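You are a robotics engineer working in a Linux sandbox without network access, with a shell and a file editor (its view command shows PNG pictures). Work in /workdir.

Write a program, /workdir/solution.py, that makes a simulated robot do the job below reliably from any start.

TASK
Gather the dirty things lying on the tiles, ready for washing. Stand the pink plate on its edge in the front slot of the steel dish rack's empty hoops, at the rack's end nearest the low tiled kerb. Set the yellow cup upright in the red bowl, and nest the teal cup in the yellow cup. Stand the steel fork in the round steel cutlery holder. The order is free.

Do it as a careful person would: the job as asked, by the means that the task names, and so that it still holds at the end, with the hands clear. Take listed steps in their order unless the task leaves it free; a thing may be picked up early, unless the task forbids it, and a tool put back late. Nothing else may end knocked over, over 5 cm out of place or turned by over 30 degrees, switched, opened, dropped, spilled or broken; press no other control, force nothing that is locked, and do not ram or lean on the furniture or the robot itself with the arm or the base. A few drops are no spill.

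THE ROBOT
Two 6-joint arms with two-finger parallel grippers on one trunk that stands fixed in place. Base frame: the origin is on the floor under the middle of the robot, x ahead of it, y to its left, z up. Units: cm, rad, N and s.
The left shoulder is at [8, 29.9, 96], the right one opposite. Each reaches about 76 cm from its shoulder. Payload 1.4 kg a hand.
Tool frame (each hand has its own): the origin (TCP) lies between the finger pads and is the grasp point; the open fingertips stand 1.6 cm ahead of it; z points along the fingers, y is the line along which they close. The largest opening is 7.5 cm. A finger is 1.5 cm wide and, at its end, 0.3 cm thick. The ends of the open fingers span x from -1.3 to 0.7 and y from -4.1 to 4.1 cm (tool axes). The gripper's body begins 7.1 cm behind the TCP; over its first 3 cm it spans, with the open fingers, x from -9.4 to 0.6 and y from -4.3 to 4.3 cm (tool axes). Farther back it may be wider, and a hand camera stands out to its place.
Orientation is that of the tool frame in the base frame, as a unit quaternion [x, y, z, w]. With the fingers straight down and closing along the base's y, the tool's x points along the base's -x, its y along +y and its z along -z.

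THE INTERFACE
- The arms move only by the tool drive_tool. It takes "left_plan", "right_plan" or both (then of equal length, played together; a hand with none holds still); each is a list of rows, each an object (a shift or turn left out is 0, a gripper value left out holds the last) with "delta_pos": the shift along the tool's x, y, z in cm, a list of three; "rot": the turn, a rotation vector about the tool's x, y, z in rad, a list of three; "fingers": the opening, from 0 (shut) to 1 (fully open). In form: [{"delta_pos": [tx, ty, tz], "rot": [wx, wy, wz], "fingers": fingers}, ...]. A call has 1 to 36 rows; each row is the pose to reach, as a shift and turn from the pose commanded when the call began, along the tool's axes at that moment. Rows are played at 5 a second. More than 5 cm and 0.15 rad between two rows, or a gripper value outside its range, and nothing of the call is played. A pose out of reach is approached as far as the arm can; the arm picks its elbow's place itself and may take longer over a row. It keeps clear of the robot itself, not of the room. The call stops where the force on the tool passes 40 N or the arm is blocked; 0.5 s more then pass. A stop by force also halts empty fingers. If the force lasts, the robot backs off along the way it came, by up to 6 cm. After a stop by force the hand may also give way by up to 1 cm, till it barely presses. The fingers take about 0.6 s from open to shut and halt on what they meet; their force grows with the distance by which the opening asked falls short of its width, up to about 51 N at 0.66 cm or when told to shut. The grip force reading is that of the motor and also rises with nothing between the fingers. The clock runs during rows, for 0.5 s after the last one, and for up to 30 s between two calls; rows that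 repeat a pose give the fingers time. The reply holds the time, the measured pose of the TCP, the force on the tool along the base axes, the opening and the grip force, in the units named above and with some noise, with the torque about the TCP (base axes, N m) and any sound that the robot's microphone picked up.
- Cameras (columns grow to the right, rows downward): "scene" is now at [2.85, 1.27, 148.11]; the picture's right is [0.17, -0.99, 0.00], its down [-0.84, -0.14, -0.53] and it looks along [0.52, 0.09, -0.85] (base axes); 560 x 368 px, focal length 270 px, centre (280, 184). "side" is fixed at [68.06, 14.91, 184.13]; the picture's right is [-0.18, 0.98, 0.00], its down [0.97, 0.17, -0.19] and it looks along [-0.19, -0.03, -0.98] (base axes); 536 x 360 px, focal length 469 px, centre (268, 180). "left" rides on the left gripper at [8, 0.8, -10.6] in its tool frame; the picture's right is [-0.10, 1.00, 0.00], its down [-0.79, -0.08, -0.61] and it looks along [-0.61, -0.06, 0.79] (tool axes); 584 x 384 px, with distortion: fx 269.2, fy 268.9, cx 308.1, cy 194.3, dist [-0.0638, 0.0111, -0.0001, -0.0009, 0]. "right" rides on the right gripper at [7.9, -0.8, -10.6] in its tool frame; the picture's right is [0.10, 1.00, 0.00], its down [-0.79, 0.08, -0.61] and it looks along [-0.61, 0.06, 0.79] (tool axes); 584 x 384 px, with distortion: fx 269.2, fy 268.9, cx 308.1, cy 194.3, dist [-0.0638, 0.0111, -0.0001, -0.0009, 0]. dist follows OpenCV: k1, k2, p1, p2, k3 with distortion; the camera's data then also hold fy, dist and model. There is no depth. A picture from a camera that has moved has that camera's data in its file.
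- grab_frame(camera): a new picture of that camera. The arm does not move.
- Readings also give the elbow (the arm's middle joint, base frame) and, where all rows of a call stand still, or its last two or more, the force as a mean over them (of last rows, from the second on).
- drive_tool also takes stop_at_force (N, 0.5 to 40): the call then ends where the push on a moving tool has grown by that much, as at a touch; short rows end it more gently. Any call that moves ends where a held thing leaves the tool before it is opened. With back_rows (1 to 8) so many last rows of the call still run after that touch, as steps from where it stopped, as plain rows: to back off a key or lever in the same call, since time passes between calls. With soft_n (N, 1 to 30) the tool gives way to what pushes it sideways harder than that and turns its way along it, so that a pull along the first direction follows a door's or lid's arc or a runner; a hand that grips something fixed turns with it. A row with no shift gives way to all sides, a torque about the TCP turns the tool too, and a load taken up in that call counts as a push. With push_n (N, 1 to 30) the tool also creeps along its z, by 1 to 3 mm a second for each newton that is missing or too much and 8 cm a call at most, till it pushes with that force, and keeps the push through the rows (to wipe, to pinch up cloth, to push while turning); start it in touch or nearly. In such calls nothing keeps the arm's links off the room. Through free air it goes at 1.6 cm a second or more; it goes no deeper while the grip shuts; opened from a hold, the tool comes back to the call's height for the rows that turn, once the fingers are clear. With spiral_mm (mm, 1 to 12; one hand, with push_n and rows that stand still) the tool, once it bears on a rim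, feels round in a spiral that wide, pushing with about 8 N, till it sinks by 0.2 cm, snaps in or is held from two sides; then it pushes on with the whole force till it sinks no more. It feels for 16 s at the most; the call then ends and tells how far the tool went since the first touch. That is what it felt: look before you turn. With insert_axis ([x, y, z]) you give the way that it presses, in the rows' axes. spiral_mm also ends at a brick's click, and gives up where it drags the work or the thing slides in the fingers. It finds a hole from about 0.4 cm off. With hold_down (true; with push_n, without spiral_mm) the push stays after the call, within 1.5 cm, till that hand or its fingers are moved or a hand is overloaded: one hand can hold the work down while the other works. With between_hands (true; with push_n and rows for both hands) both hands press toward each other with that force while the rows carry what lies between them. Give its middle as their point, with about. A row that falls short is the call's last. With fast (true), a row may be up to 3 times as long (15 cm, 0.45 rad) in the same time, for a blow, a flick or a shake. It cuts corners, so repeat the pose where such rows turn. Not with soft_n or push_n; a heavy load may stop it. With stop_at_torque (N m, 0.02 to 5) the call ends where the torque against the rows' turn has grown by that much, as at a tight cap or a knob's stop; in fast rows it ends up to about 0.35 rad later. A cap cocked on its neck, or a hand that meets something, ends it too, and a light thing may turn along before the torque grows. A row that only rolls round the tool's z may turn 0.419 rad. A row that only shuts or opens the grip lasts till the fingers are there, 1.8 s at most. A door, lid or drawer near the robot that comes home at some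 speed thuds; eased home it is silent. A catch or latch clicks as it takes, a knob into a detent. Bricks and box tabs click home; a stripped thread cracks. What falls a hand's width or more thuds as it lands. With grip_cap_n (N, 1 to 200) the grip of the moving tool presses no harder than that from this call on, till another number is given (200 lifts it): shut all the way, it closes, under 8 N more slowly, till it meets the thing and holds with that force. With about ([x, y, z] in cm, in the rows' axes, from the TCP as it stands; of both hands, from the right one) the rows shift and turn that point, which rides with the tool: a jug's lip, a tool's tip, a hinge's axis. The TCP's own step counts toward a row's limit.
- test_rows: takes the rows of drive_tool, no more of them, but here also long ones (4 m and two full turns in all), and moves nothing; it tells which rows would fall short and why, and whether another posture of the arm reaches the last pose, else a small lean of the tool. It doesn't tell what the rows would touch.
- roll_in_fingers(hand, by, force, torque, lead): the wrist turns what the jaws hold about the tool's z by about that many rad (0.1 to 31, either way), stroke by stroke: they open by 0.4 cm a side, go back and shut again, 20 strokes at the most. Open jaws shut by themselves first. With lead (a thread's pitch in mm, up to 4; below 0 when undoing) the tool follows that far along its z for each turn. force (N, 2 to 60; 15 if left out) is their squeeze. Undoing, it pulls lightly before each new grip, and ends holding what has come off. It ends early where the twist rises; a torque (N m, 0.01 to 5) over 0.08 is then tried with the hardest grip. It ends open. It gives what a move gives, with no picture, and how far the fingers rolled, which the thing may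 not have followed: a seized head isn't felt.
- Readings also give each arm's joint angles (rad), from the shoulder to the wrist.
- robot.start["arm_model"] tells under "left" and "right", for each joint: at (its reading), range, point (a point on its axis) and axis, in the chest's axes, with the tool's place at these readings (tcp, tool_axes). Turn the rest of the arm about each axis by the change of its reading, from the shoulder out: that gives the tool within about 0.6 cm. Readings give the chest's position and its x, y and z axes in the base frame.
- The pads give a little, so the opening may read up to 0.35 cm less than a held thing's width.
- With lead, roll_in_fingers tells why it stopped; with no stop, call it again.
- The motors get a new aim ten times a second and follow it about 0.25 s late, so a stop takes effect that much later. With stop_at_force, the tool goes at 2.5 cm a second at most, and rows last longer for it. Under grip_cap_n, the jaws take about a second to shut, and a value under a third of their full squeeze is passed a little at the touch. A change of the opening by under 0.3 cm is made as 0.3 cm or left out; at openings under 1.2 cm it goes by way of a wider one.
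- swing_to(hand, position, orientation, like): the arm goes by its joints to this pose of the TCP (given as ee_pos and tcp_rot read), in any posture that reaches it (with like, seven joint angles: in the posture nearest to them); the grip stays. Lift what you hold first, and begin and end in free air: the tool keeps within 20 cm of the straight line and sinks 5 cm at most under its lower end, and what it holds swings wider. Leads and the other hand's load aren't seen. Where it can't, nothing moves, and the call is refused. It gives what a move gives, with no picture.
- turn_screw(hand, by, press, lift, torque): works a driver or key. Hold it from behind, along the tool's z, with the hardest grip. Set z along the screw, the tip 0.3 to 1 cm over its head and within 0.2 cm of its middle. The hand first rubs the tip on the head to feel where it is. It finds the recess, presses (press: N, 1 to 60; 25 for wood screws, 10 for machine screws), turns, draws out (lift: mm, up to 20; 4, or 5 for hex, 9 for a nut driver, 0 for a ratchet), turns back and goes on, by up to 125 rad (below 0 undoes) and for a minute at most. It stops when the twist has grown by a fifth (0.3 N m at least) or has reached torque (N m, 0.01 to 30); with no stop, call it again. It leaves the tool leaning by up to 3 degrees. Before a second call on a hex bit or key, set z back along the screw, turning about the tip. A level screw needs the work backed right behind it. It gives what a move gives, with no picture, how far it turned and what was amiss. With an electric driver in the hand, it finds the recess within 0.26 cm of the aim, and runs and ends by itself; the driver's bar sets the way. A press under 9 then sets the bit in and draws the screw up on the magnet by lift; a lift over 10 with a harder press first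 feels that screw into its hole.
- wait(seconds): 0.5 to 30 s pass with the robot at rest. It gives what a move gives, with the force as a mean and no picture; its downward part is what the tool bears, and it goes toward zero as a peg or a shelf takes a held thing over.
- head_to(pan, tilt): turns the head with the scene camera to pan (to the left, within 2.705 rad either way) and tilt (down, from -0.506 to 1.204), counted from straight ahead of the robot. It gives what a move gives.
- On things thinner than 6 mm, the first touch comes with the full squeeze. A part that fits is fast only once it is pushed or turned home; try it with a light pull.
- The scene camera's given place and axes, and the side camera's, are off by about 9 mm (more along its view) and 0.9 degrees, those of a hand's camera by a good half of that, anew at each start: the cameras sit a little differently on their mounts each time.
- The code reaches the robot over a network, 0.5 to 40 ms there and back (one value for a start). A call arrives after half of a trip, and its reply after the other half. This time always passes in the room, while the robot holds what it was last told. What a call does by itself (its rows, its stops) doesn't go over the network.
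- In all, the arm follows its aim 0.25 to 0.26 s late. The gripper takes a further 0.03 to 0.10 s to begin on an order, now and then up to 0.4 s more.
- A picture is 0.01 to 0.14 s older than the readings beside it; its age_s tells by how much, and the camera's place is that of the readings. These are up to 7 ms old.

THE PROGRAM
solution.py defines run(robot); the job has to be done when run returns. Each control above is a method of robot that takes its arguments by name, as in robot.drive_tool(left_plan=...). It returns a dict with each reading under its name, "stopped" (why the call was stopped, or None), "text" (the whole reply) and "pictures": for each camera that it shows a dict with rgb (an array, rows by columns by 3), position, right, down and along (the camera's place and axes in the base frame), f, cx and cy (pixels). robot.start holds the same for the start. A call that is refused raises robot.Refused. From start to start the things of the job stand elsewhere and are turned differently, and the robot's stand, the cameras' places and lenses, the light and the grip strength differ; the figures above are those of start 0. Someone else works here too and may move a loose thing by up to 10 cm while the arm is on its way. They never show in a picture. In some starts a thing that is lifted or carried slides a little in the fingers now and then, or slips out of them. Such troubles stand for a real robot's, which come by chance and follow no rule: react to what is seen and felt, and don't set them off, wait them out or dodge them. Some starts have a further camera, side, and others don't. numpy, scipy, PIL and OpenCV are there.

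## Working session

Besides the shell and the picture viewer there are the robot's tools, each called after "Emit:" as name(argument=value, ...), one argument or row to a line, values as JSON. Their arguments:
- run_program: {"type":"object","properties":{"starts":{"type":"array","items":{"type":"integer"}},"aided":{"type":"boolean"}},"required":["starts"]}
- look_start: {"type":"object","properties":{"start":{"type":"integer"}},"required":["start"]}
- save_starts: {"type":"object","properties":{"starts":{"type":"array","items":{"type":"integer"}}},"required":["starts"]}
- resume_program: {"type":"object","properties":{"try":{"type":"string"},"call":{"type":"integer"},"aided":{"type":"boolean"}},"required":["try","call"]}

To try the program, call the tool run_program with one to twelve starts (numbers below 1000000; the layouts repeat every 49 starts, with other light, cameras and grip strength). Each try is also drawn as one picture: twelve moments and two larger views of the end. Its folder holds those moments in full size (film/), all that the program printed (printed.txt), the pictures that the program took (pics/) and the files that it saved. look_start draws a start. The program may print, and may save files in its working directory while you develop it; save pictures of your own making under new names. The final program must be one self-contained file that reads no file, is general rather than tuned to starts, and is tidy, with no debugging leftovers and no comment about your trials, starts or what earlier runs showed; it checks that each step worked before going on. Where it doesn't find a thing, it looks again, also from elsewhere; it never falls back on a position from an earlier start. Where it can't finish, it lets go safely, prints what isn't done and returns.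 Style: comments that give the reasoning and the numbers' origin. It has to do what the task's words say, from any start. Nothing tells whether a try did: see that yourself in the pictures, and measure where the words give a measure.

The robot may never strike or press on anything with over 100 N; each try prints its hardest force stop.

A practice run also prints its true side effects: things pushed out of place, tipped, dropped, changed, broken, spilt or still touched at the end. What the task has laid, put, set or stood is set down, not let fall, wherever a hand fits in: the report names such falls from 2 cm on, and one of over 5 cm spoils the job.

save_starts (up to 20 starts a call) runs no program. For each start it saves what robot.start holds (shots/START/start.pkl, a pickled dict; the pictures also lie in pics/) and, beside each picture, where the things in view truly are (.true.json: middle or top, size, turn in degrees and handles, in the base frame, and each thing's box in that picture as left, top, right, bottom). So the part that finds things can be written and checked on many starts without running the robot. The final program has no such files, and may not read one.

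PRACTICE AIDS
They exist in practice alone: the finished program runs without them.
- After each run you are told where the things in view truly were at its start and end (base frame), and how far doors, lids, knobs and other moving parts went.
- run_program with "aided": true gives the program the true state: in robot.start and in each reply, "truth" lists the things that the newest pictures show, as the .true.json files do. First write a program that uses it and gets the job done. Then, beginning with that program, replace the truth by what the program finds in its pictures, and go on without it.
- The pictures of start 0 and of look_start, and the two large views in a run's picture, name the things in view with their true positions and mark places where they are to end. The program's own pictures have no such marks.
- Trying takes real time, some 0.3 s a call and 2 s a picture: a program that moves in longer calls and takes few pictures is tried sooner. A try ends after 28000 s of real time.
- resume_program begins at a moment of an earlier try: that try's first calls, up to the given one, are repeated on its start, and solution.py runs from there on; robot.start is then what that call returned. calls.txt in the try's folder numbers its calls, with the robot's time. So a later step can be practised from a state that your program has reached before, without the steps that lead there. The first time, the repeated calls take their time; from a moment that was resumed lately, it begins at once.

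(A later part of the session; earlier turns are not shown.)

Emit:
run_program(
  starts=[7,1,2,4,5,6],
  aided=true,
)

```text
start 7: the program ran to its end; ended at 213 s after 104 calls; force stops 0; side effects: dirty cup tipped; dirty cup was dropped, not set down; yellow cup was let fall 7 cm into its place; picture: runs/013_start7/film.png
truly, at the start (base frame, cm): pink plate middle [51.5, 11.7, 76.7], turned 3.0 degrees; left front plate slot top [77.9, 2.8, 84.5], turned -92.0 degrees; yellow cup middle [52.9, -9.5, 79.0], turned -92.0 degrees; dirty bowl top [27.0, 10.1, 76.0], turned 162.0 degrees; teal cup middle [42.3, -8.9, 79.0], turned 110.0 degrees; dirty cup top [52.9, -9.5, 75.6], turned -92.0 degrees; fork middle [23.3, -18.7, 76.1], turned 66.0 degrees; spoon holder top [46.5, -21.2, 75.4], turned -92.0 degrees; steel spoon holder middle [46.5, -21.2, 80.8], turned -92.0 degrees; red bowl middle [27.0, 10.1, 78.2], turned 162.0 degrees; blue scouring sponge middle [60.9, -27.7, 75.9]
truly, at the end (base frame, cm): pink plate middle [51.5, 11.7, 76.7], turned 3.0 degrees; left front plate slot top [77.9, 2.8, 84.5], turned -92.0 degrees; yellow cup middle [28.2, 9.8, 80.0], turned -22.0 degrees; dirty bowl top [27.0, 10.1, 76.0], turned 162.0 degrees; teal cup middle [32.4, -21.7, 78.4], turned 128.0 degrees; dirty cup top [28.2, 9.8, 76.6], turned -22.0 degrees; fork middle [23.3, -18.7, 76.1], turned 66.0 degrees; spoon holder top [46.5, -21.2, 75.4], turned -92.0 degrees; big wash pot middle [39.7, -58.6, 81.3], turned -105.0 degrees; steel wok turner middle [48.7, -55.1, 85.1], turned -160.0 degrees; steel spoon holder middle [46.5, -21.2, 80.8], turned -92.0 degrees
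truly, parts that move: blue tap lever turns from 0 (shut) to 90 (open) degrees: 0 at the start, 0 to 0 on the way, 0 at the end
yellow cup: dropped on purpose
teal cup: dropped on purpose
teal cup: the yellow cup is not where it was
teal cup: the yellow cup is not where it was

start 1: the program ran to its end; ended at 189 s after 86 calls; force stops 0; side effects: dirty cup tipped; picture: runs/013_start1/film.png
truly, at the start (base frame, cm): pink plate middle [49.1, 15.3, 76.7], turned -1.0 degrees; left front plate slot top [75.4, 11.5, 84.5], turned -86.0 degrees; yellow cup middle [49.0, -10.8, 79.0], turned -73.0 degrees; dirty bowl top [24.5, 21.1, 76.0], turned 96.0 degrees; teal cup middle [38.6, -5.5, 79.0], turned 5.0 degrees; dirty cup top [49.0, -10.8, 75.6], turned -73.0 degrees; fork middle [24.9, -14.4, 76.1], turned 134.0 degrees; spoon holder top [47.0, -23.2, 75.4], turned 1.0 degrees; steel spoon holder middle [47.0, -23.2, 80.8], turned 1.0 degrees; red bowl middle [24.5, 21.1, 78.2], turned 96.0 degrees; steel wok turner middle [53.0, -49.5, 85.1], turned -153.0 degrees; big wash pot middle [44.5, -53.9, 81.3], turned -99.0 degrees; blue scouring sponge middle [62.0, -20.8, 75.9]; small white bowl middle [77.3, -14.0, 92.6], turned 15.0 degrees; mint green pan middle [76.0, -13.5, 88.8], turned 157.0 degrees
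truly, at the end (base frame, cm): pink plate middle [49.1, 15.3, 76.7], turned -1.0 degrees; left front plate slot top [75.4, 11.5, 84.5], turned -86.0 degrees; yellow cup middle [27.6, 5.1, 78.4], turned 61.0 degrees; dirty bowl top [24.5, 21.1, 76.0], turned 96.0 degrees; teal cup middle [42.3, 1.8, 79.0], turned 8.0 degrees; dirty cup top [28.0, 8.5, 77.9], turned 61.0 degrees; fork middle [24.9, -14.4, 76.1], turned 134.0 degrees; spoon holder top [47.0, -23.2, 75.4], turned 1.0 degrees; red bowl middle [24.5, 21.1, 78.2], turned 96.0 degrees; big wash pot middle [44.5, -53.9, 81.3], turned -99.0 degrees; steel wok turner middle [53.0, -49.5, 85.1], turned -153.0 degrees
truly, parts that move: blue tap lever turns from 0 (shut) to 90 (open) degrees: 0 at the start, 0 to 0 on the way, 0 at the end
yellow cup: dropped on purpose

start 2: the program ran to its end; ended at 260 s after 125 calls; force stops 0; side effects: dirty cup tipped; picture: runs/013_start2/film.png
truly, at the start (base frame, cm): pink plate middle [54.7, -17.8, 76.7], turned 102.0 degrees; left front plate slot top [83.0, -26.8, 84.5], turned -92.0 degrees; yellow cup middle [58.0, -39.1, 79.0], turned -92.0 degrees; dirty bowl top [32.0, -12.3, 76.0], turned -98.0 degrees; teal cup middle [48.1, -42.1, 79.0], turned 76.0 degrees; dirty cup top [58.0, -39.1, 75.6], turned -92.0 degrees; fork middle [30.3, -51.7, 76.1], turned 110.0 degrees; spoon holder top [50.8, -62.5, 75.4], turned -154.0 degrees; red bowl middle [32.0, -12.3, 78.2], turned -98.0 degrees; sponge middle [50.4, 56.2, 76.6]; steel spoon holder middle [50.8, -62.5, 80.8], turned -154.0 degrees
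truly, at the end (base frame, cm): pink plate middle [54.7, -17.8, 76.7], turned 102.0 degrees; left front plate slot top [83.0, -26.8, 84.5], turned -92.0 degrees; yellow cup middle [32.0, -11.9, 80.0], turned 34.0 degrees; dirty bowl top [32.1, -12.3, 76.0], turned -98.0 degrees; teal cup middle [45.4, -45.2, 78.4], turned 147.0 degrees; dirty cup top [32.0, -11.9, 76.6], turned 34.0 degrees; fork middle [30.3, -51.7, 76.1], turned 110.0 degrees; spoon holder top [50.8, -62.5, 75.4], turned -154.0 degrees; sponge middle [50.4, 56.2, 76.6]
yellow cup: dropped on purpose
teal cup: dropped on purpose
teal cup: the yellow cup is not where it was

start 4: the program ran to its end; ended at 120 s after 57 calls; force stops 0; side effects: dirty cup tipped; picture: runs/013_start4/film.png
truly, at the start (base frame, cm): pink plate middle [53.2, 0.9, 76.7], turned 104.0 degrees; left front plate slot top [78.6, -5.4, 84.5], turned -88.0 degrees; yellow cup middle [54.7, -19.7, 79.0], turned -88.0 degrees; dirty bowl top [28.6, -7.2, 76.0], turned -95.0 degrees; teal cup middle [39.3, -22.3, 79.0], turned 7.0 degrees; dirty cup top [54.7, -19.7, 75.6], turned -88.0 degrees; fork middle [28.8, -36.6, 76.1], turned 110.0 degrees; spoon holder top [49.2, -32.0, 75.4], turned -88.0 degrees; steel spoon holder middle [49.2, -32.0, 80.8], turned -88.0 degrees; red bowl middle [28.6, -7.2, 78.2], turned -95.0 degrees
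truly, at the end (base frame, cm): pink plate middle [53.2, 0.9, 76.7], turned 104.0 degrees; left front plate slot top [78.6, -5.4, 84.5], turned -88.0 degrees; yellow cup middle [33.6, 10.6, 78.4], turned 176.0 degrees; dirty bowl top [28.6, -7.2, 76.0], turned -95.0 degrees; teal cup middle [39.3, -22.3, 79.0], turned 7.0 degrees; dirty cup top [33.1, 7.2, 77.9], turned 176.0 degrees; fork middle [28.8, -36.6, 76.1], turned 110.0 degrees; spoon holder top [49.2, -32.0, 75.4], turned -88.0 degrees; blue tap lever middle [36.6, -81.1, 120.2], turned to 0.0 degrees (shut 0.0, open 90.0); big wash pot middle [45.5, -69.8, 81.3], turned -101.0 degrees; sponge middle [39.6, 74.7, 76.6]
truly, parts that move: blue tap lever turns from 0 (shut) to 90 (open) degrees: 0 at the start, 0 to 0 on the way, 0 at the end
yellow cup: dropped on purpose
yellow cup: no arm can take the yellow cup and bring it to its place

start 5: the program ran to its end; ended at 80 s after 36 calls; force stops 0; side effects: dirty cup tipped; dirty cup was dropped, not set down; picture: runs/013_start5/film.png
truly, at the start (base frame, cm): pink plate middle [44.3, 49.1, 76.7], turned -43.0 degrees; left front plate slot top [69.5, 66.0, 84.5], turned -43.0 degrees; yellow cup middle [62.2, 39.0, 79.0], turned -43.0 degrees; dirty bowl top [32.1, 30.7, 76.0], turned -141.0 degrees; teal cup middle [51.6, 33.8, 79.0], turned -136.0 degrees; dirty cup top [62.2, 39.0, 75.6], turned -43.0 degrees; fork middle [54.0, 12.1, 76.1], turned -97.0 degrees; spoon holder top [67.6, 25.3, 75.4], turned -10.0 degrees; red bowl middle [32.1, 30.7, 78.2], turned -141.0 degrees
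truly, at the end (base frame, cm): pink plate middle [44.3, 49.1, 76.7], turned -44.0 degrees; left front plate slot top [69.5, 66.0, 84.5], turned -43.0 degrees; yellow cup middle [63.5, 36.8, 78.4], turned -110.0 degrees; dirty bowl top [32.1, 30.7, 76.0], turned -141.0 degrees; teal cup middle [47.3, 27.5, 79.0], turned -136.0 degrees; dirty cup top [60.4, 38.0, 77.9], turned -110.0 degrees; fork middle [54.0, 12.1, 76.1], turned -97.0 degrees; spoon holder top [67.6, 25.3, 75.4], turned -10.0 degrees; red bowl middle [32.1, 30.7, 78.2], turned -141.0 degrees
yellow cup: dropped on purpose
yellow cup: no arm can take the yellow cup and bring it to its place
yellow cup: no arm can take the yellow cup and bring it to its place

start 6: the program ran to its end; ended at 87 s after 43 calls; force stops 0; side effects: dirty cup tipped; dirty cup was dropped, not set down; yellow cup was let fall 8 cm into its place; picture: runs/013_start6/film.png
truly, at the start (base frame, cm): pink plate middle [51.8, 13.0, 76.7], turned 86.0 degrees; left front plate slot top [79.2, 7.8, 84.5], turned -93.0 degrees; yellow cup middle [53.9, -4.0, 79.0], turned -93.0 degrees; dirty bowl top [28.9, 18.6, 76.0], turned 11.0 degrees; teal cup middle [34.7, 1.8, 79.0], turned 168.0 degrees; dirty cup top [53.9, -4.0, 75.6], turned -93.0 degrees; fork middle [27.2, -22.8, 76.1], turned 106.0 degrees; spoon holder top [46.9, -27.7, 75.4], turned -174.0 degrees; red bowl middle [28.9, 18.6, 78.2], turned 11.0 degrees; steel spoon holder middle [46.9, -27.7, 80.8], turned -174.0 degrees
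truly, at the end (base frame, cm): pink plate middle [51.8, 13.0, 76.7], turned 86.0 degrees; left front plate slot top [79.2, 7.8, 84.5], turned -93.0 degrees; yellow cup middle [28.3, 18.1, 79.4], turned -108.0 degrees; teal cup middle [34.7, 1.8, 79.0], turned 168.0 degrees; dirty cup top [31.3, 16.5, 78.9], turned -108.0 degrees; fork middle [27.2, -22.8, 76.1], turned 106.0 degrees; spoon holder top [46.9, -27.7, 75.4], turned -174.0 degrees; big wash pot middle [39.7, -52.8, 81.3], turned -106.0 degrees; steel wok turner middle [48.8, -49.6, 85.1], turned -161.0 degrees; steel spoon holder middle [46.9, -27.7, 80.8], turned -174.0 degrees; red bowl middle [28.6, 18.9, 78.2], turned 25.0 degrees
yellow cup: dropped on purpose
yellow cup: no arm can take the yellow cup and bring it to its place
yellow cup: no arm can take the yellow cup and bring it to its place
```

```bash
cd /workdir; wc -l src/*.py dev/*.py; cat src/p1_geometry.py src/p2_room.py
```

```text
   203 src/p1_geometry.py
   187 src/p2_room.py
   143 src/p3_things.py
   110 src/p3b_steel.py
    67 src/p4_space.py
   227 src/p5_arm.py
   250 src/p6_job.py
   504 src/p7_steps.py
    50 dev/base.py
     2 dev/c_cups.py
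    16 dev/data.py
    82 dev/dbg.py
    38 dev/e_cup.py
    24 dev/e_drop.py
    20 dev/e_plate1.py
    40 dev/e_plate2.py
    26 dev/e_push.py
     9 dev/e_top.py
     4 dev/ed.py
    22 dev/fake.py
    29 dev/hset.py
    40 dev/lib.py
    12 dev/mont.py
    36 dev/mv.py
    79 dev/reg.py
     5 dev/t2.py
    31 dev/t3.py
     9 dev/t4.py
     4 dev/t_34.py
    22 dev/t_cal.py
    11 dev/t_crop.py
    15 dev/t_crop2.py
     5 dev/t_cupv.py
    14 dev/t_f18.py
    18 dev/t_fh.py
    19 dev/t_fit.py
    20 dev/t_fit2.py
    36 dev/t_flex.py
    17 dev/t_flex2.py
    19 dev/t_fork.py
    23 dev/t_fork2.py
    12 dev/t_geom.py
    34 dev/t_h2.py
    33 dev/t_h3.py
    15 dev/t_hold.py
    12 dev/t_nest.py
    10 dev/t_park.py
    14 dev/t_pl.py
    15 dev/t_pl2.py
    42 dev/t_plan.py
    11 dev/t_room.py
    25 dev/t_shape.py
    28 dev/t_shape2.py
     9 dev/t_shelf.py
    14 dev/t_sp.py
    17 dev/t_steel.py
    23 dev/t_steel2.py
    18 dev/t_v.py
     9 dev/t_v2.py
    11 dev/t_v3.py
  2840 total
import copy
import itertools
import math

import cv2
import numpy as np
from scipy.ndimage import gaussian_filter1d, map_coordinates
from scipy.optimize import least_squares
from scipy.sparse.csgraph import dijkstra
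from scipy.spatial.transform import Rotation


class Trouble(Exception):
    """A step did not work out; the message says what was seen or felt."""


# --------------------------------------------------------------------------------------------
# Geometry. Poses are 4 x 4 matrices, lengths are in cm.
# --------------------------------------------------------------------------------------------
DEG = math.pi / 180
UP = np.array([0.0, 0.0, 1.0])


def unit(v):
    return np.asarray(v, float) / np.linalg.norm(v)


def shift(x=0.0, y=0.0, z=0.0):
    pose = np.eye(4)
    pose[:3, 3] = x, y, z
    return pose


def turn(axis, angle):
    """Turn about x (0), y (1) or z (2)."""
    pose = np.eye(4)
    a, b = (axis + 1) % 3, (axis + 2) % 3
    pose[a, a] = pose[b, b] = math.cos(angle)
    pose[b, a] = math.sin(angle)
    pose[a, b] = -pose[b, a]
    return pose


def twist(six):
    """The pose made of a shift and a rotation vector."""
    pose = shift(*six[:3])
    pose[:3, :3] = cv2.Rodrigues(np.array(six[3:], float))[0]
    return pose


def untwist(pose):
    return np.r_[pose[:3, 3], Rotation.from_matrix(pose[:3, :3]).as_rotvec()]


def inverse(pose):
    back = np.eye(4)
    back[:3, :3] = pose[:3, :3].T
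    back[:3, 3] = -pose[:3, :3].T @ pose[:3, 3]
    return back


def carry(pose, points):
    return np.asarray(points, float) @ pose[:3, :3].T + pose[:3, 3]


def apart(a, b):
    """Distance and angle between two poses."""
    cosine = (np.sum(a[:3, :3] * b[:3, :3]) - 1) / 2
    return np.linalg.norm(a[:3, 3] - b[:3, 3]), math.acos(min(1.0, max(-1.0, cosine)))


def nudge(pose, pivot, six):
    """A pose shifted and turned along the room's axes, about a point in its own frame."""
    middle = carry(pose, pivot)
    return shift(*middle) @ twist(six) @ shift(*-middle) @ pose


def between(a, b, count):
    """Evenly spaced poses after a, up to b."""
    step = untwist(inverse(a) @ b)
    return [a @ twist(step * (k + 1) / count) for k in range(count)]


def circle(radius, z=0.0, count=48):
    angles = np.arange(count) * 2 * math.pi / count
    return np.column_stack([radius * np.cos(angles), radius * np.sin(angles), np.full(count, z)])


def jacobian(function, x, step=1e-4):
    at_x = function(x)
    return np.column_stack([(function(x + step * e) - at_x) / step for e in np.eye(len(x))])


# --------------------------------------------------------------------------------------------
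# Arm kinematics, in closed form from the axes in robot.start["arm_model"]: a turning base,
# three parallel joints, a sideways joint and a roll. The left arm counts three joints the
# other way round.
# --------------------------------------------------------------------------------------------
UPPER_ARM, FOREARM, WRIST_LINK, FOREARM_KINK = 26.4, 25.225, 7.4, 0.2405
WRIST_IN_TOOL = np.array([-4.4, 0.0, -16.63])
JOINT_LOW = np.array([-2.583, -1.536, 0.035, -1.536, 0.035, -2.059])
JOINT_HIGH = np.array([3.019, 2.059, 3.054, 1.536, 3.107, 2.059])
FINGERS_DOWN = np.diag([-1.0, 1.0, -1.0, 1.0])
FULL_GAP = 7.5


def links(side, q):
    """Poses of upper arm, forearm, wrist link and tool in the base frame; side is 1 for left."""
    upper = shift(6, 30 * side, 96) @ turn(2, -side * q[0]) @ shift(2) @ turn(1, q[1])
    fore = upper @ shift(z=UPPER_ARM) @ turn(1, q[2])
    wrist = (fore @ turn(1, -FOREARM_KINK) @ shift(z=FOREARM)
             @ turn(1, q[3] + FOREARM_KINK - math.pi) @ shift(z=-WRIST_LINK))
    tool = (wrist @ turn(0, side * (q[4] - math.pi / 2)) @ turn(2, side * q[5])
            @ FINGERS_DOWN @ shift(*-WRIST_IN_TOOL))
    return upper, fore, wrist, tool


def forward(side, q):
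    return links(side, q)[3]


def backward(side, tool):
    """Joint angles for a tool pose, elbow up, or None if it is too far away."""
    x, y, z = carry(tool, WRIST_IN_TOOL) - (6, 30 * side, 96)
    yaw = math.atan2(y, x)
    local = turn(2, -yaw) @ tool @ FINGERS_DOWN
    pitch = math.atan2(local[0, 2], local[2, 2])
    sideways = math.asin(min(1.0, max(-1.0, -local[1, 2])))
    roll = math.atan2(local[1, 0], local[1, 1])
    out = math.hypot(x, y) - 2 + WRIST_LINK * math.sin(pitch)
    up = z + WRIST_LINK * math.cos(pitch)
    cosine = (out ** 2 + up ** 2 - UPPER_ARM ** 2 - FOREARM ** 2) / (2 * UPPER_ARM * FOREARM)
    if abs(cosine) > 1:
        return None
    bend = math.acos(cosine)
    lift = math.atan2(out, up) - math.atan2(FOREARM * math.sin(bend), UPPER_ARM + FOREARM * cosine)
    elbow = bend + FOREARM_KINK
    return np.array([-side * yaw, lift, elbow, pitch + math.pi - lift - elbow,
                     math.pi / 2 + side * sideways, side * roll])


def slack(q):
    """How far (rad) a posture stays from the joints' ends and from a fully stretched elbow."""
    if q is None:
        return -1.0
    return min((q - JOINT_LOW).min(), (JOINT_HIGH - q).min(), (q[2] - FOREARM_KINK) / 2)


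# --------------------------------------------------------------------------------------------
# Pictures
# --------------------------------------------------------------------------------------------
class View:
    """A picture together with its camera's pose."""

    def __init__(self, picture):
        self.rgb = picture["rgb"]
        u, _, v = np.linalg.svd(np.column_stack([picture[k] for k in ("right", "down", "along")]))
        self.pose = shift(*picture["position"])
        self.pose[:3, :3] = u @ v
        self.focal = np.array([picture["f"], picture.get("fy", picture["f"])], float)
        self.centre = np.array([picture["cx"], picture["cy"]], float)
        self.distortion = np.array(picture.get("dist", [0] * 5), float)
        # Logarithmic grey makes contrasts the same under any exposure.
        self.grey = np.log(cv2.cvtColor(self.rgb, cv2.COLOR_RGB2GRAY).astype(np.float32) + 12)
        self.hsv = cv2.split(cv2.cvtColor(self.rgb.astype(np.float32), cv2.COLOR_RGB2HSV))

    def at(self, pose):
        other = copy.copy(self)
        other.pose = pose
        return other

    def project(self, points):
        """Pixels of points; those behind or far beside the camera land outside the picture."""
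        local = (np.asarray(points, float) - self.pose[:3, 3]) @ self.pose[:3, :3]
        depth = np.maximum(local[..., 2], 1e-3)
        x, y = local[..., 0] / depth, local[..., 1] / depth
        k1, k2, p1, p2, k3 = self.distortion
        r2 = np.minimum(x * x + y * y, 2.5)
        gain = 1 + r2 * (k1 + r2 * (k2 + r2 * k3))
        bent = np.stack([x * gain + 2 * p1 * x * y + p2 * (r2 + 2 * x * x),
                         y * gain + 2 * p2 * x * y + p1 * (r2 + 2 * y * y)], -1)
        return np.where(local[..., 2:] > 1, bent * self.focal + self.centre, -999.0)

    def rays(self, pixels):
        (fx, fy), (cx, cy) = self.focal, self.centre
        lens = np.array([[fx, 0, cx], [0, fy, cy], [0, 0, 1]])
        flat = cv2.undistortPoints(np.array(pixels, float).reshape(-1, 1, 2), lens, self.distortion)
        return np.column_stack([flat[:, 0], np.ones(len(flat))]) @ self.pose[:3, :3].T

    def on_level(self, pixels, z):
        rays, eye = self.rays(pixels), self.pose[:3, 3]
        return eye + rays * ((z - eye[2]) / rays[:, 2:])

    def sample(self, image, points):
        """Values of a float image where the points appear, NaN outside it."""
        return lookup(image, self.project(points))


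def lookup(image, pixels):
    flat = pixels.reshape(-1, 2).astype(np.float32)
    padded = np.resize(flat, (-(-len(flat) // 1024), 1024, 2))   # remap wants a modest 2-D map
    values = cv2.remap(image, padded, None, cv2.INTER_LINEAR, borderValue=(np.nan,) * 4)
    return values.reshape(-1, *image.shape[2:])[:len(flat)].reshape(pixels.shape[:-1] + image.shape[2:])


# --------------------------------------------------------------------------------------------
# The washing place. The room frame has its origin on the floor under the plate's slot, x into
# the rack, y toward the kerb and z up. The fixtures' shapes are given in this frame; where the
# frame lies is found in the pictures. Sizes are triangulated from camera views.
# --------------------------------------------------------------------------------------------
TILES = 75.0                                   # height of the counter
COUNTER_EDGE = -58.0
# Tile joints as (axis they are constant in, that coordinate, from, to).
TILE_JOINTS = [(0, -43.3, -58, 21), (0, -23.3, -58, 21), (1, 4.65, -56, -9),
               (1, -15.35, -56, -9), (1, -35.35, -56, -9), (1, -55.35, -56, -9)]
RAIL_TOP = 88.6                                # the rails that carry the hoops and the plate
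HOOP_X = [-2.9, 3.0, 8.4, 13.3, 19.0, 24.4]    # the slot lies between the first two
HOOP_HALF_WIDTH, HOOP_RISE = 8.4, 5.8
FAR_HOOPS = (2.1, -52.0, 0.0)                  # the same hoops again, at the rack's other end


def hoop(x, angles):
    return np.column_stack([np.full(len(angles), x), HOOP_HALF_WIDTH * np.sin(angles),
                            RAIL_TOP + HOOP_RISE * np.cos(angles)])


def joint_marks(view, reach):
    """Finds the dark tile joints within reach (cm) of where the view expects them.

    Returns the marks' rays in the camera's frame, their axes and their true coordinates.
    """
    across = np.arange(-reach - 0.7, reach + 0.71, 0.1)
    along = np.linspace(-1.4, 1.4, 9)
    marks = []
    for axis, place, first, last in TILE_JOINTS:
        stations = np.arange(first, last, 2.5)
        points = np.full((len(stations), len(along), len(across), 3), TILES)
        points[..., axis] = place + across
        points[..., 1 - axis] = (stations[:, None] + along)[..., None]
        grey = view.sample(view.grey, points)
        depth = np.nan_to_num(np.minimum(grey[..., :-14], grey[..., 14:]) - grey[..., 7:-7], nan=-1)
        # The tiles' dots are dark too, but only a joint is dark all along a station.
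        depth = gaussian_filter1d(np.sort(depth, 1)[:, 2:6].mean(1), 1.0, axis=1)
        for profile, station in zip(depth, stations):
            k = profile.argmax()
            if profile[k] > 0.09 and 0 < k < len(profile) - 1:
                weight = np.clip(profile - 0.4 * profile[k], 0, None)
                weight[np.abs(np.arange(len(profile)) - k) > 4] = 0
                point = np.full(3, TILES)
                point[axis], point[1 - axis] = place + np.average(across[7:-7], weights=weight), station
                marks.append((*point, axis, place))
    marks = np.reshape(marks, (-1, 5))
    return carry(inverse(view.pose), marks[:, :3]), marks[:, 3].astype(int), marks[:, 4]


def register(view, prior, guess=np.zeros(6)):
    """Corrects a camera pose of known uncertainty until the tile joints fit.

    Returns the correction (a twist in the camera's frame), its covariance and how many marks
    agree within a millimetre, counted for the direction of joints that has fewer.
    """
    x, stiffness = np.array(guess, float), np.linalg.inv(prior)
    for reach, scales in ((3.0, (1.0, 0.4)), (1.2, (0.3, 0.12)), (0.6, (0.07,))):
        rays, axes, places = joint_marks(view.at(view.pose @ twist(x)), reach)
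        if len(rays) < 8:
            return np.zeros(6), prior, 0

        def misses(x):
            pose = view.pose @ twist(x)
            d = rays @ pose[:3, :3].T
            return pose[axes, 3] + d[np.arange(len(d)), axes] * (TILES - pose[2, 3]) / d[:, 2] - places

        for scale in np.repeat(scales, 5):     # ever less weight for marks that do not fit
            miss, slope = misses(x), jacobian(misses, x)
            weighted = slope.T / (1 + (miss / scale) ** 2) ** 2 / 0.1 ** 2
            information = weighted @ slope + stiffness
            x = x - np.linalg.solve(information, weighted @ miss + stiffness @ x)
    return x, np.linalg.inv(information), np.bincount(axes[np.abs(misses(x)) < 0.1], minlength=2).min()


def tile_matches(view):
    """Poses of the base in the room frame at which the tile joints fit a view in the base frame."""
    steps = np.arange(-75, 75, 0.25)
    grid = np.stack([*np.meshgrid(steps, steps, indexing="ij"), np.full((len(steps),) * 2, TILES)], -1)
    middle = shift(50)                         # the middle of the arms' working space
    plan = np.nan_to_num(view.sample(view.grey, carry(middle, grid)))
    pattern = np.zeros((2, 121, 121), np.float32)            # 1 cm a cell, origin in the middle
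    for axis, place, first, last in TILE_JOINTS:
        pattern[axis, 60 + round(place), 60 + first:60 + last] = 1
    found = []
    for degrees in np.arange(-80, 81, 1.5):    # the robot faces the counter, more or less
        spin = cv2.getRotationMatrix2D((len(steps) / 2,) * 2, -degrees, 1)
        turned, score = cv2.warpAffine(plan, spin, plan.shape), 0
        for axis, image in enumerate((turned, turned.T)):
            smooth = cv2.blur(image, (13, 1))
            before, behind = np.roll(smooth, 3, 0), np.roll(smooth, -3, 0)
            depth = np.minimum(before, behind) - smooth - np.abs(before - behind) / 2
            lines = cv2.dilate(np.clip(depth - 0.04, 0, 0.12), np.ones((7, 1)))[::4, ::4]
            match = cv2.filter2D(lines, -1, pattern[axis], borderType=cv2.BORDER_CONSTANT)
            score = score + (match.T if axis else match)
        for i, j in np.argwhere(score == cv2.dilate(score, np.ones((9, 9)))):
            found.append((score[i, j], degrees, steps[4 * i], steps[4 * j]))
    return [inverse(middle @ turn(2, degrees * DEG) @ shift(x, y))
            for _, degrees, x, y in sorted(found, reverse=True)[:30]]


def rack_match(view, slop):
    """How well bright wires show where the empty hoops should be, give or take slop (cm)."""
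    wires = np.vstack([hoop(x, np.linspace(-0.9, 0.9, 11)) for x in HOOP_X])
    wires = np.vstack([wires, wires + FAR_HOOPS])
    tries = np.array(list(itertools.product(np.arange(-slop, slop + 0.01, 0.4), [-slop, 0, slop], [0])))
    points = wires + tries[:, None]
    wire, before, behind = (view.sample(view.grey, points + (dx, 0, 0)) for dx in (0, -2, 2))
    return np.clip(np.nan_to_num(wire - np.maximum(before, behind)), -0.1, 0.4).mean(1).max()


def scene_prior(pose):
    """Uncertainty of the scene camera's pose: its mount (0.9 cm, 0.9 degrees) and the stand."""
    def with_stand(x):
        return untwist(inverse(pose) @ shift(x[0], x[1]) @ turn(2, x[2]) @ pose)

    slope = jacobian(with_stand, np.zeros(3)) * (3.0, 3.0, 3 * DEG)
    return slope @ slope.T + np.diag([0.9] * 3 + [0.9 * DEG] * 3) ** 2


def locate_room(view):
    """Returns the scene camera's pose in the room frame and how well the rack matched.

    The tile joints repeat, so several frames fit them; the hoops pick the right one.
    """
    candidates = [view.at(base @ view.pose) for base in tile_matches(view)]
    best = (None, 0.0)
    for placed in sorted(candidates, key=lambda c: -rack_match(c, 2.0))[:8]:
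        x, _, agreeing = register(placed, scene_prior(placed.pose))
        match = rack_match(placed.at(placed.pose @ twist(x)), 0.8) * min(1, agreeing / 18)
        if match > best[1]:
            best = (placed.pose @ twist(x), match)
    return best


# --------------------------------------------------------------------------------------------
# The fingers as the hand camera sees them
# --------------------------------------------------------------------------------------------
# Corners of a finger's outline in the tool frame, y counted outward from the pad.
FINGER_OUTLINE = np.array([[0.42, 3.23, -6.9], [0.37, 0.9, -1.0], [0.42, 0.37, 1.68],
                           [0.31, 0.11, 1.70], [-0.87, 0.05, 1.42], [-4.83, 0.29, -2.82]])


def fit_hand_camera(view, gap):
    """The camera's true pose in the tool frame, from the outline of the open fingers.

    The mount is off by about 5 mm, too much for a thin fork. The view is in the tool frame.
    """
    pieces = list(zip(FINGER_OUTLINE, FINGER_OUTLINE[1:], (10, 10, 2, 4, 12)))
    points = np.vstack([a + np.outer((np.arange(n) + 0.5) / n, b - a) for a, b, n in pieces])
    ways = np.vstack([np.tile(unit(b - a), (n, 1)) for a, b, n in pieces])
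    half, mirror = len(points), np.array([1, -1, 1])
    points = points + (0, gap / 2, 0)
    points, ways = np.vstack([points, points * mirror]), np.vstack([ways, -ways * mirror])
    bright = cv2.GaussianBlur(np.log(view.rgb.astype(np.float32).max(2) + 12), (0, 0), 0.8)

    def value(pixels):
        return map_coordinates(bright, [pixels[..., 1], pixels[..., 0]], order=1, mode="nearest")

    def seen(x, points=points):
        return view.at(view.pose @ twist(x)).project(points)

    def outward(x):
        way = seen(x, points + 0.01 * ways) - seen(x)
        return np.column_stack([-way[:, 1], way[:, 0]]) / np.linalg.norm(way, axis=1)[:, None]

    # First slide each dark outline over the picture, then settle on the edges themselves.
    x = np.zeros(6)
    pixels, normals = seen(x), outward(x)
    slides = np.array(list(itertools.product(range(-36, 37), repeat=2)), float)
    for finger in (slice(0, half), slice(half, None)):
        slid = pixels[finger] + slides[:, None]
        contrast = value(slid + 3 * normals[finger]) - value(slid - 3 * normals[finger])
        pixels[finger] = slid[np.clip(contrast, -0.3, 0.5).mean(1).argmax()]
    x[:3] = least_squares(lambda t: (seen(np.r_[t, 0, 0, 0]) - pixels).ravel(), x[:3]).x
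    steps = np.arange(-4, 4.1, 0.25)[:, None, None]
    for _ in range(3):
        normals = outward(x)
        near = seen(x) + steps * normals
        rise = np.exp(value(near + 0.7 * normals)) - np.exp(value(near - 0.7 * normals))
        edges = near[rise.argmax(0), np.arange(len(points))]
        clear = value(edges + 2.5 * normals) - value(edges - 2.5 * normals) > 0.3
        x = least_squares(lambda x: np.r_[((seen(x) - edges) * normals).sum(1) * clear,
                                          x[:3] / 0.5, x[3:] / 0.006], x, loss="soft_l1").x
    return view.pose @ twist(x), clear.mean()
```

```bash
cd /workdir; cat src/p3_things.py src/p3b_steel.py
```

```text
# --------------------------------------------------------------------------------------------
# The loose things. A thing's frame has its origin in the middle of its underside, z up.
# --------------------------------------------------------------------------------------------
class Thing:
    """Points on its outside, spheres that fill it, and its pose in the room if that is known."""

    def __init__(self, name, points, spheres=None):
        self.name, self.points, self.spheres = name, points, spheres
        self.pose = None


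class Round(Thing):
    """A round thing, given by rings (radius, height) and, if it has one, by its colour."""

    def __init__(self, name, rings, hues=None, saturation=None, spheres=None):
        super().__init__(name, np.vstack([circle(radius, z) for radius, z in rings]), spheres)
        self.hues, self.saturation = hues, saturation
        self.radius, self.height = np.max(rings, 0)
        self.middle = np.array([0, 0, self.height / 2])

    def coloured(self, view):
        """Its colour's pixels. The limit is half its usual saturation, so edges come out true."""
        hue, saturation, value = view.hsv
        mask = (((hue - self.hues[0]) % 360 < self.hues[1] - self.hues[0])
                & (saturation > self.saturation) & (value > 35)).astype(np.uint8)
        return cv2.morphologyEx(mask, cv2.MORPH_OPEN, cv2.getStructuringElement(cv2.MORPH_CROSS, (3, 3)))


def convex_mask(view, points):
    mask = np.zeros(view.grey.shape, np.uint8)
    pixels = view.project(points)
    pixels = pixels[pixels[:, 0] != -999]
    if len(pixels) > 2:
        cv2.fillConvexPoly(mask, cv2.convexHull(np.round(pixels).astype(np.int32)), 1)
    return mask


# How far a pose may be off (shift and turn): on a level surface, or free in the air.
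SLIDING = np.array([3.0, 3.0, 0, 0, 0, 0.5])
LOOSE = np.array([2.0, 2.0, 2.0, 0.4, 0.4, 0.4])


def outline(view, thing, pose, count=90):
    """Evenly spaced points on a thing's outline, in its frame, and 1 cm outward there in pixels."""
    pixels = view.project(carry(pose, thing.points))
    ahead = np.flatnonzero(pixels[:, 0] != -999)
    if len(ahead) < 12:
        return None
    corners = thing.points[ahead[cv2.convexHull(pixels[ahead].astype(np.float32), returnPoints=False)[:, 0]]]
    corners = np.vstack([corners, corners[:1]])
    run = np.r_[0, np.cumsum(np.linalg.norm(np.diff(corners, axis=0), axis=1))]
    points = np.column_stack([np.interp(np.arange(count) * run[-1] / count, run, c) for c in corners.T])
    pixels = view.project(carry(pose, points))
    way = np.roll(pixels, -1, 0) - np.roll(pixels, 1, 0) + 1e-9
    scale = view.focal[0] / np.maximum(carry(inverse(view.pose) @ pose, points)[:, 2], 1)
    return points, way[:, ::-1] * (1, -1) * (scale / np.linalg.norm(way, axis=1))[:, None]


def colour_edges(colour, pixels, outward, reach):
    """How far (cm) outside each pixel the colour ends, NaN if not within reach; and where it goes on."""
    steps = np.linspace(-reach, reach, 41)
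    across = lookup(colour, pixels + steps[:, None, None] * outward) - 0.5
    falling = (across[:-1] > 0) & (across[1:] <= 0)
    last, each = 39 - falling[::-1].argmax(0), np.arange(len(pixels))
    inner, outer = across[last, each], across[last + 1, each]
    drop = np.where(falling.any(0), inner - outer, np.nan)
    return steps[last] + inner / drop * reach / 20, across[-1] > 0


def fit_outline(views, thing, pose, spread):
    """Moves a pose until the thing's outline lies on the edge of its colour in all views.

    Stretches that are hidden, or that touch something of the same colour, drop out.
    Returns the pose and the share of the outline that fits, summed over the views.
    """
    colours = [cv2.GaussianBlur(thing.coloured(view).astype(np.float32), (0, 0), 0.7) for view in views]
    x = np.zeros(6)

    def seen(view, points, x):
        return view.project(carry(nudge(pose, thing.middle, x * spread), points))

    for reach in (3.0, 3.0, 2.0, 2.0, 1.2, 1.2, 0.7, 0.7, 0.7):
        information, pull, share = np.eye(6), -x, 0.0
        for view, colour in zip(views, colours):
            found = outline(view, thing, nudge(pose, thing.middle, x * spread))
            if found is None:
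                continue
            points, outward = found
            scale = np.linalg.norm(outward, axis=1)
            miss, beyond = colour_edges(colour, seen(view, points, x), outward, reach)
            share += np.mean(np.abs(miss) < 0.12 + 1 / scale) - 0.5 * beyond.mean()
            # An edge inside the outline may be that of something in front, so it counts for less.
            weight = np.nan_to_num(1 / (1 + (miss / (np.where(miss < 0, 0.25, 0.5) * reach)) ** 2) ** 2)
            slope = jacobian(lambda x: (seen(view, points, x) * outward).sum(1) / scale ** 2, x)
            weighted = slope.T * weight / 0.3 ** 2
            information, pull = information + weighted @ slope, pull + weighted @ np.nan_to_num(miss)
        x = x + np.linalg.solve(information, pull)
    return nudge(pose, thing.middle, x * spread), share


def on_counter(point):
    """The stretch of counter in front of the rack, where the job's things can be."""
    return COUNTER_EDGE - 3 < point[0] < -9 and -52 < point[1] < 36


def colour_spots(views, thing, height=None):
    """Places over the tiles where a patch of the thing's colour shows, the largest first."""
    patches = []
    for view in views:
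        _, _, stats, middles = cv2.connectedComponentsWithStats(thing.coloured(view))
        for area, middle in zip(stats[1:, cv2.CC_STAT_AREA], middles[1:]):
            spot = view.on_level(middle, TILES + (height or 0.6 * thing.height))[0]
            size = area * (np.linalg.norm(spot - view.pose[:3, 3]) / view.focal[0]) ** 2
            if size > 3 and on_counter(spot):
                patches.append((size, *spot[:2]))
    spots = []
    for _, *spot in sorted(patches, reverse=True):
        if all(math.dist(spot, other) > 4 for other in spots):
            spots.append(spot)
    return spots[:3]


def best_fit(views, thing, poses, spread):
    return max((fit_outline(views, thing, pose, spread) for pose in poses),
               key=lambda fit: fit[1], default=(None, 0.0))


def tumbled(views, thing):
    """Poses to start from for a thing that may have fallen any way round, also onto something."""
    ways = [(0, 0), (180, 0)] + [(tilt, yaw) for tilt in (40, 85) for yaw in range(0, 360, 45)]
    return [shift(*spot, TILES + height) @ turn(2, yaw * DEG) @ turn(1, tilt * DEG) @ shift(*-thing.middle)
            for height in (3.5, 8) for spot in colour_spots(views, thing, height)[:2] for tilt, yaw in ways]


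CUP_RINGS = [(2.45, 0), (2.8, 1), (3.2, 3), (3.45, 5), (3.72, 8.05)]
BOWL_RINGS = [(3.7, 0), (5.2, 1), (6.0, 2), (6.7, 4), (7.9, 6.5)]
PLATE_RINGS = [(5.5, 0), (10.8, 3.3), (10.75, 3.45)]
HOLDER_RINGS = [(4.9, 0), (4.9, 6), (4.9, 9), (5.0, 11.5)]
CUP_SPHERES = np.array([(0, 0, 2.4, 2.9), (0, 0, 5.3, 3.7)])
PLATE_SPHERES = np.array([(*point, 1.5) for point in circle(9.3, 2.7, 16)]
                         + [(*point, 2.0) for point in circle(5.3, 1.7, 8)])


# Steel has no colour of its own, so the holder and the fork are found by their shapes.
HOLDER_RIM, HOLDER_TOP, HOLDER_FLOOR = 4.85, 86.5, 75.4


def search_holder(view):
    """Finds the holder by its rim, a thin bright ring; returns its pose and a score up to 1.

    Only the edges' directions count, not their strength, so dim light does no harm.
    """
    cell = 0.2
    xs, ys = np.arange(COUNTER_EDGE - 3, -11, cell), np.arange(-57, 30, cell)
    grid = np.stack([*np.meshgrid(xs, ys, indexing="ij"), np.full((len(xs), len(ys)), HOLDER_TOP)], -1)
    plan, sight = view.sample(view.grey, grid), view.pose[:3, 3] - grid
    plan[sight[..., 2] < 0.5 * np.linalg.norm(sight, axis=-1)] = np.nan      # too flat a view
    slope = np.nan_to_num(np.stack(np.gradient(cv2.GaussianBlur(plan, (5, 5), 0.8), cell), -1))
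    strength = np.linalg.norm(slope, axis=-1) + 1e-6

    def moved(image, offset):
        move = np.array([[1, 0, -offset[1] / cell], [0, 1, -offset[0] / cell]])
        return cv2.warpAffine(image, move, image.shape[::-1])

    score = np.zeros(plan.shape)
    for way in circle(1, count=32)[:, :2]:
        rising = (slope @ way / strength) ** 15 * strength / (strength + 0.2)
        score += 2 * moved(rising, way * (HOLDER_RIM - 0.25))
        score -= np.minimum(moved(rising, way * (HOLDER_RIM + 0.25)), 0)
    i, j = np.unravel_index(score.argmax(), score.shape)
    return shift(xs[i], ys[j], TILES), score[i, j] / (3 * 32)


# The fork's frame: origin on the tiles under its middle, x toward the tines.
FORK_X = (-9.7, -8.5, -5.0, 0.0, 1.5, 4.0, 5.5, 7.5, 9.7)
FORK_HEIGHT = (0.15, 0.2, 0.7, 1.2, 1.25, 0.25, 0.15, 0.8, 2.1)
FORK_WIDTH = (0.9, 1.0, 0.95, 0.55, 0.8, 2.4, 2.5, 2.5, 2.4)


def fork_points(x, across=0.0, beyond=0.0):
    """Points at x along the fork; across runs from -1 to 1 between its edges, beyond adds cm."""
    x, across, beyond = np.broadcast_arrays(x, across, beyond)
    y = across * np.interp(x, FORK_X, FORK_WIDTH) / 2 + beyond
    return np.stack([x, y, np.interp(x, FORK_X, FORK_HEIGHT)], -1)


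FORK_POINTS = fork_points(np.linspace(-9.7, 9.7, 14)[:, None], (-1, 1)).reshape(-1, 3)
FORK_SPHERES = np.array([(*point, 1.2) for point in fork_points(np.linspace(-8.7, 8.7, 9))])


def rust(view):
    """How much each pixel looks like the brown stain on the tines, from 0 to 1."""
    red, green, blue = np.log(view.rgb.astype(np.float32) + 12).transpose(2, 0, 1)
    warm, yellow = red - green, green - blue
    grey = np.hypot(warm, yellow) < 0.2        # the camera's colour cast shows on grey things
    warm, yellow = warm - np.median(warm[grey]), yellow - np.median(yellow[grey])
    return np.clip((warm + yellow / 2 - 0.08) / 0.25, 0, 1) * (yellow > -0.03) * (yellow < 1.5 * warm + 0.05)


def fork_scores(view, stain, poses):
    """How well the picture shows the fork at each pose: (stained tines, handle), each up to 1."""
    def placed(points):
        turned = np.einsum("pij,...j->p...i", poses[:, :3, :3], points)
        return turned + poses[:, :3, 3].reshape(-1, *[1] * (points.ndim - 1), 3)

    def seen(image, points):
        return view.sample(image, placed(points))

    tines = np.linspace(5.0, 9.0, 6)[:, None]
    around = np.vstack([fork_points(tines, (-1, 1), (-0.5, 0.5)).reshape(-1, 3),
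                        fork_points(np.array([[3.0], [10.7]]), np.linspace(-0.8, 0.8, 4)).reshape(-1, 3)])
    stained = (np.nan_to_num(seen(stain, fork_points(tines, np.linspace(-0.8, 0.8, 6)))).mean((1, 2))
               - np.nan_to_num(seen(stain, around)).mean(1))
    # The handle mirrors its surroundings: piece by piece it is brighter or darker than both sides.
    stations = np.linspace(-9.2, 3.4, 15)[:, None]
    middle = np.median(seen(view.grey, fork_points(stations, (-0.6, -0.2, 0.2, 0.6))), -1)
    sides = seen(view.grey, fork_points(stations, (-1, 1), (-0.35, 0.35)))
    eye, spine = view.pose[:3, 3], placed(fork_points(stations[:, 0]))
    behind = eye + (spine - eye) * (eye[2] - TILES) / (eye[2] - spine[..., 2:])
    off_joints = np.min([np.abs(behind[..., axis] - place) for axis, place, _, _ in TILE_JOINTS], 0) > 0.4
    contrast = np.maximum(middle - sides.max(-1), 0.6 * off_joints * (sides.min(-1) - middle))
    return stained, np.nan_to_num(np.tanh(np.maximum(contrast, 0) / 0.25)).mean(1)


def best_fork(view, stain, poses):
    stained, handle = fork_scores(view, stain, np.array(poses))
    score = np.sqrt(np.maximum(stained, 0)) * handle
    return poses[score.argmax()], score.max()


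def search_fork(view, others):
    """Tries every brown patch on the tiles, but on no other thing, as the fork's tines."""
    stain = rust(view)
    for thing in others:
        if thing.pose is not None:
            stain *= 1 - convex_mask(view, carry(thing.pose, thing.points * (1.15, 1.15, 1)))
    patches = cv2.morphologyEx((stain > 0.4).astype(np.uint8), cv2.MORPH_CLOSE, np.ones((3, 3)))
    count, _, stats, middles = cv2.connectedComponentsWithStats(patches)
    fits = [(None, 0.0)]
    for k in range(1, count):
        spot = view.on_level(middles[k], TILES + 0.5)[0]
        size = stats[k, cv2.CC_STAT_AREA] * (np.linalg.norm(spot - view.pose[:3, 3]) / view.focal[0]) ** 2
        if 1 < size < 40 and on_counter(spot + (3, 0, 0)):
            poses = [shift(*spot[:2], TILES) @ turn(2, yaw * DEG) @ shift(-x, y)
                     for yaw in range(0, 360, 3) for x in (5.5, 6.5, 7.5) for y in (-0.4, 0, 0.4)]
            pose, score = best_fork(view, stain, poses)
            for step in (0.2, 0.07):
                moves = itertools.product(np.arange(-2, 3) * step, repeat=3)
                pose, score = best_fork(view, stain, [pose @ shift(2 * x, y) @ turn(2, a / 8) for x, y, a in moves])
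            fits.append((pose, score))
    return max(fits, key=lambda fit: fit[1])
```

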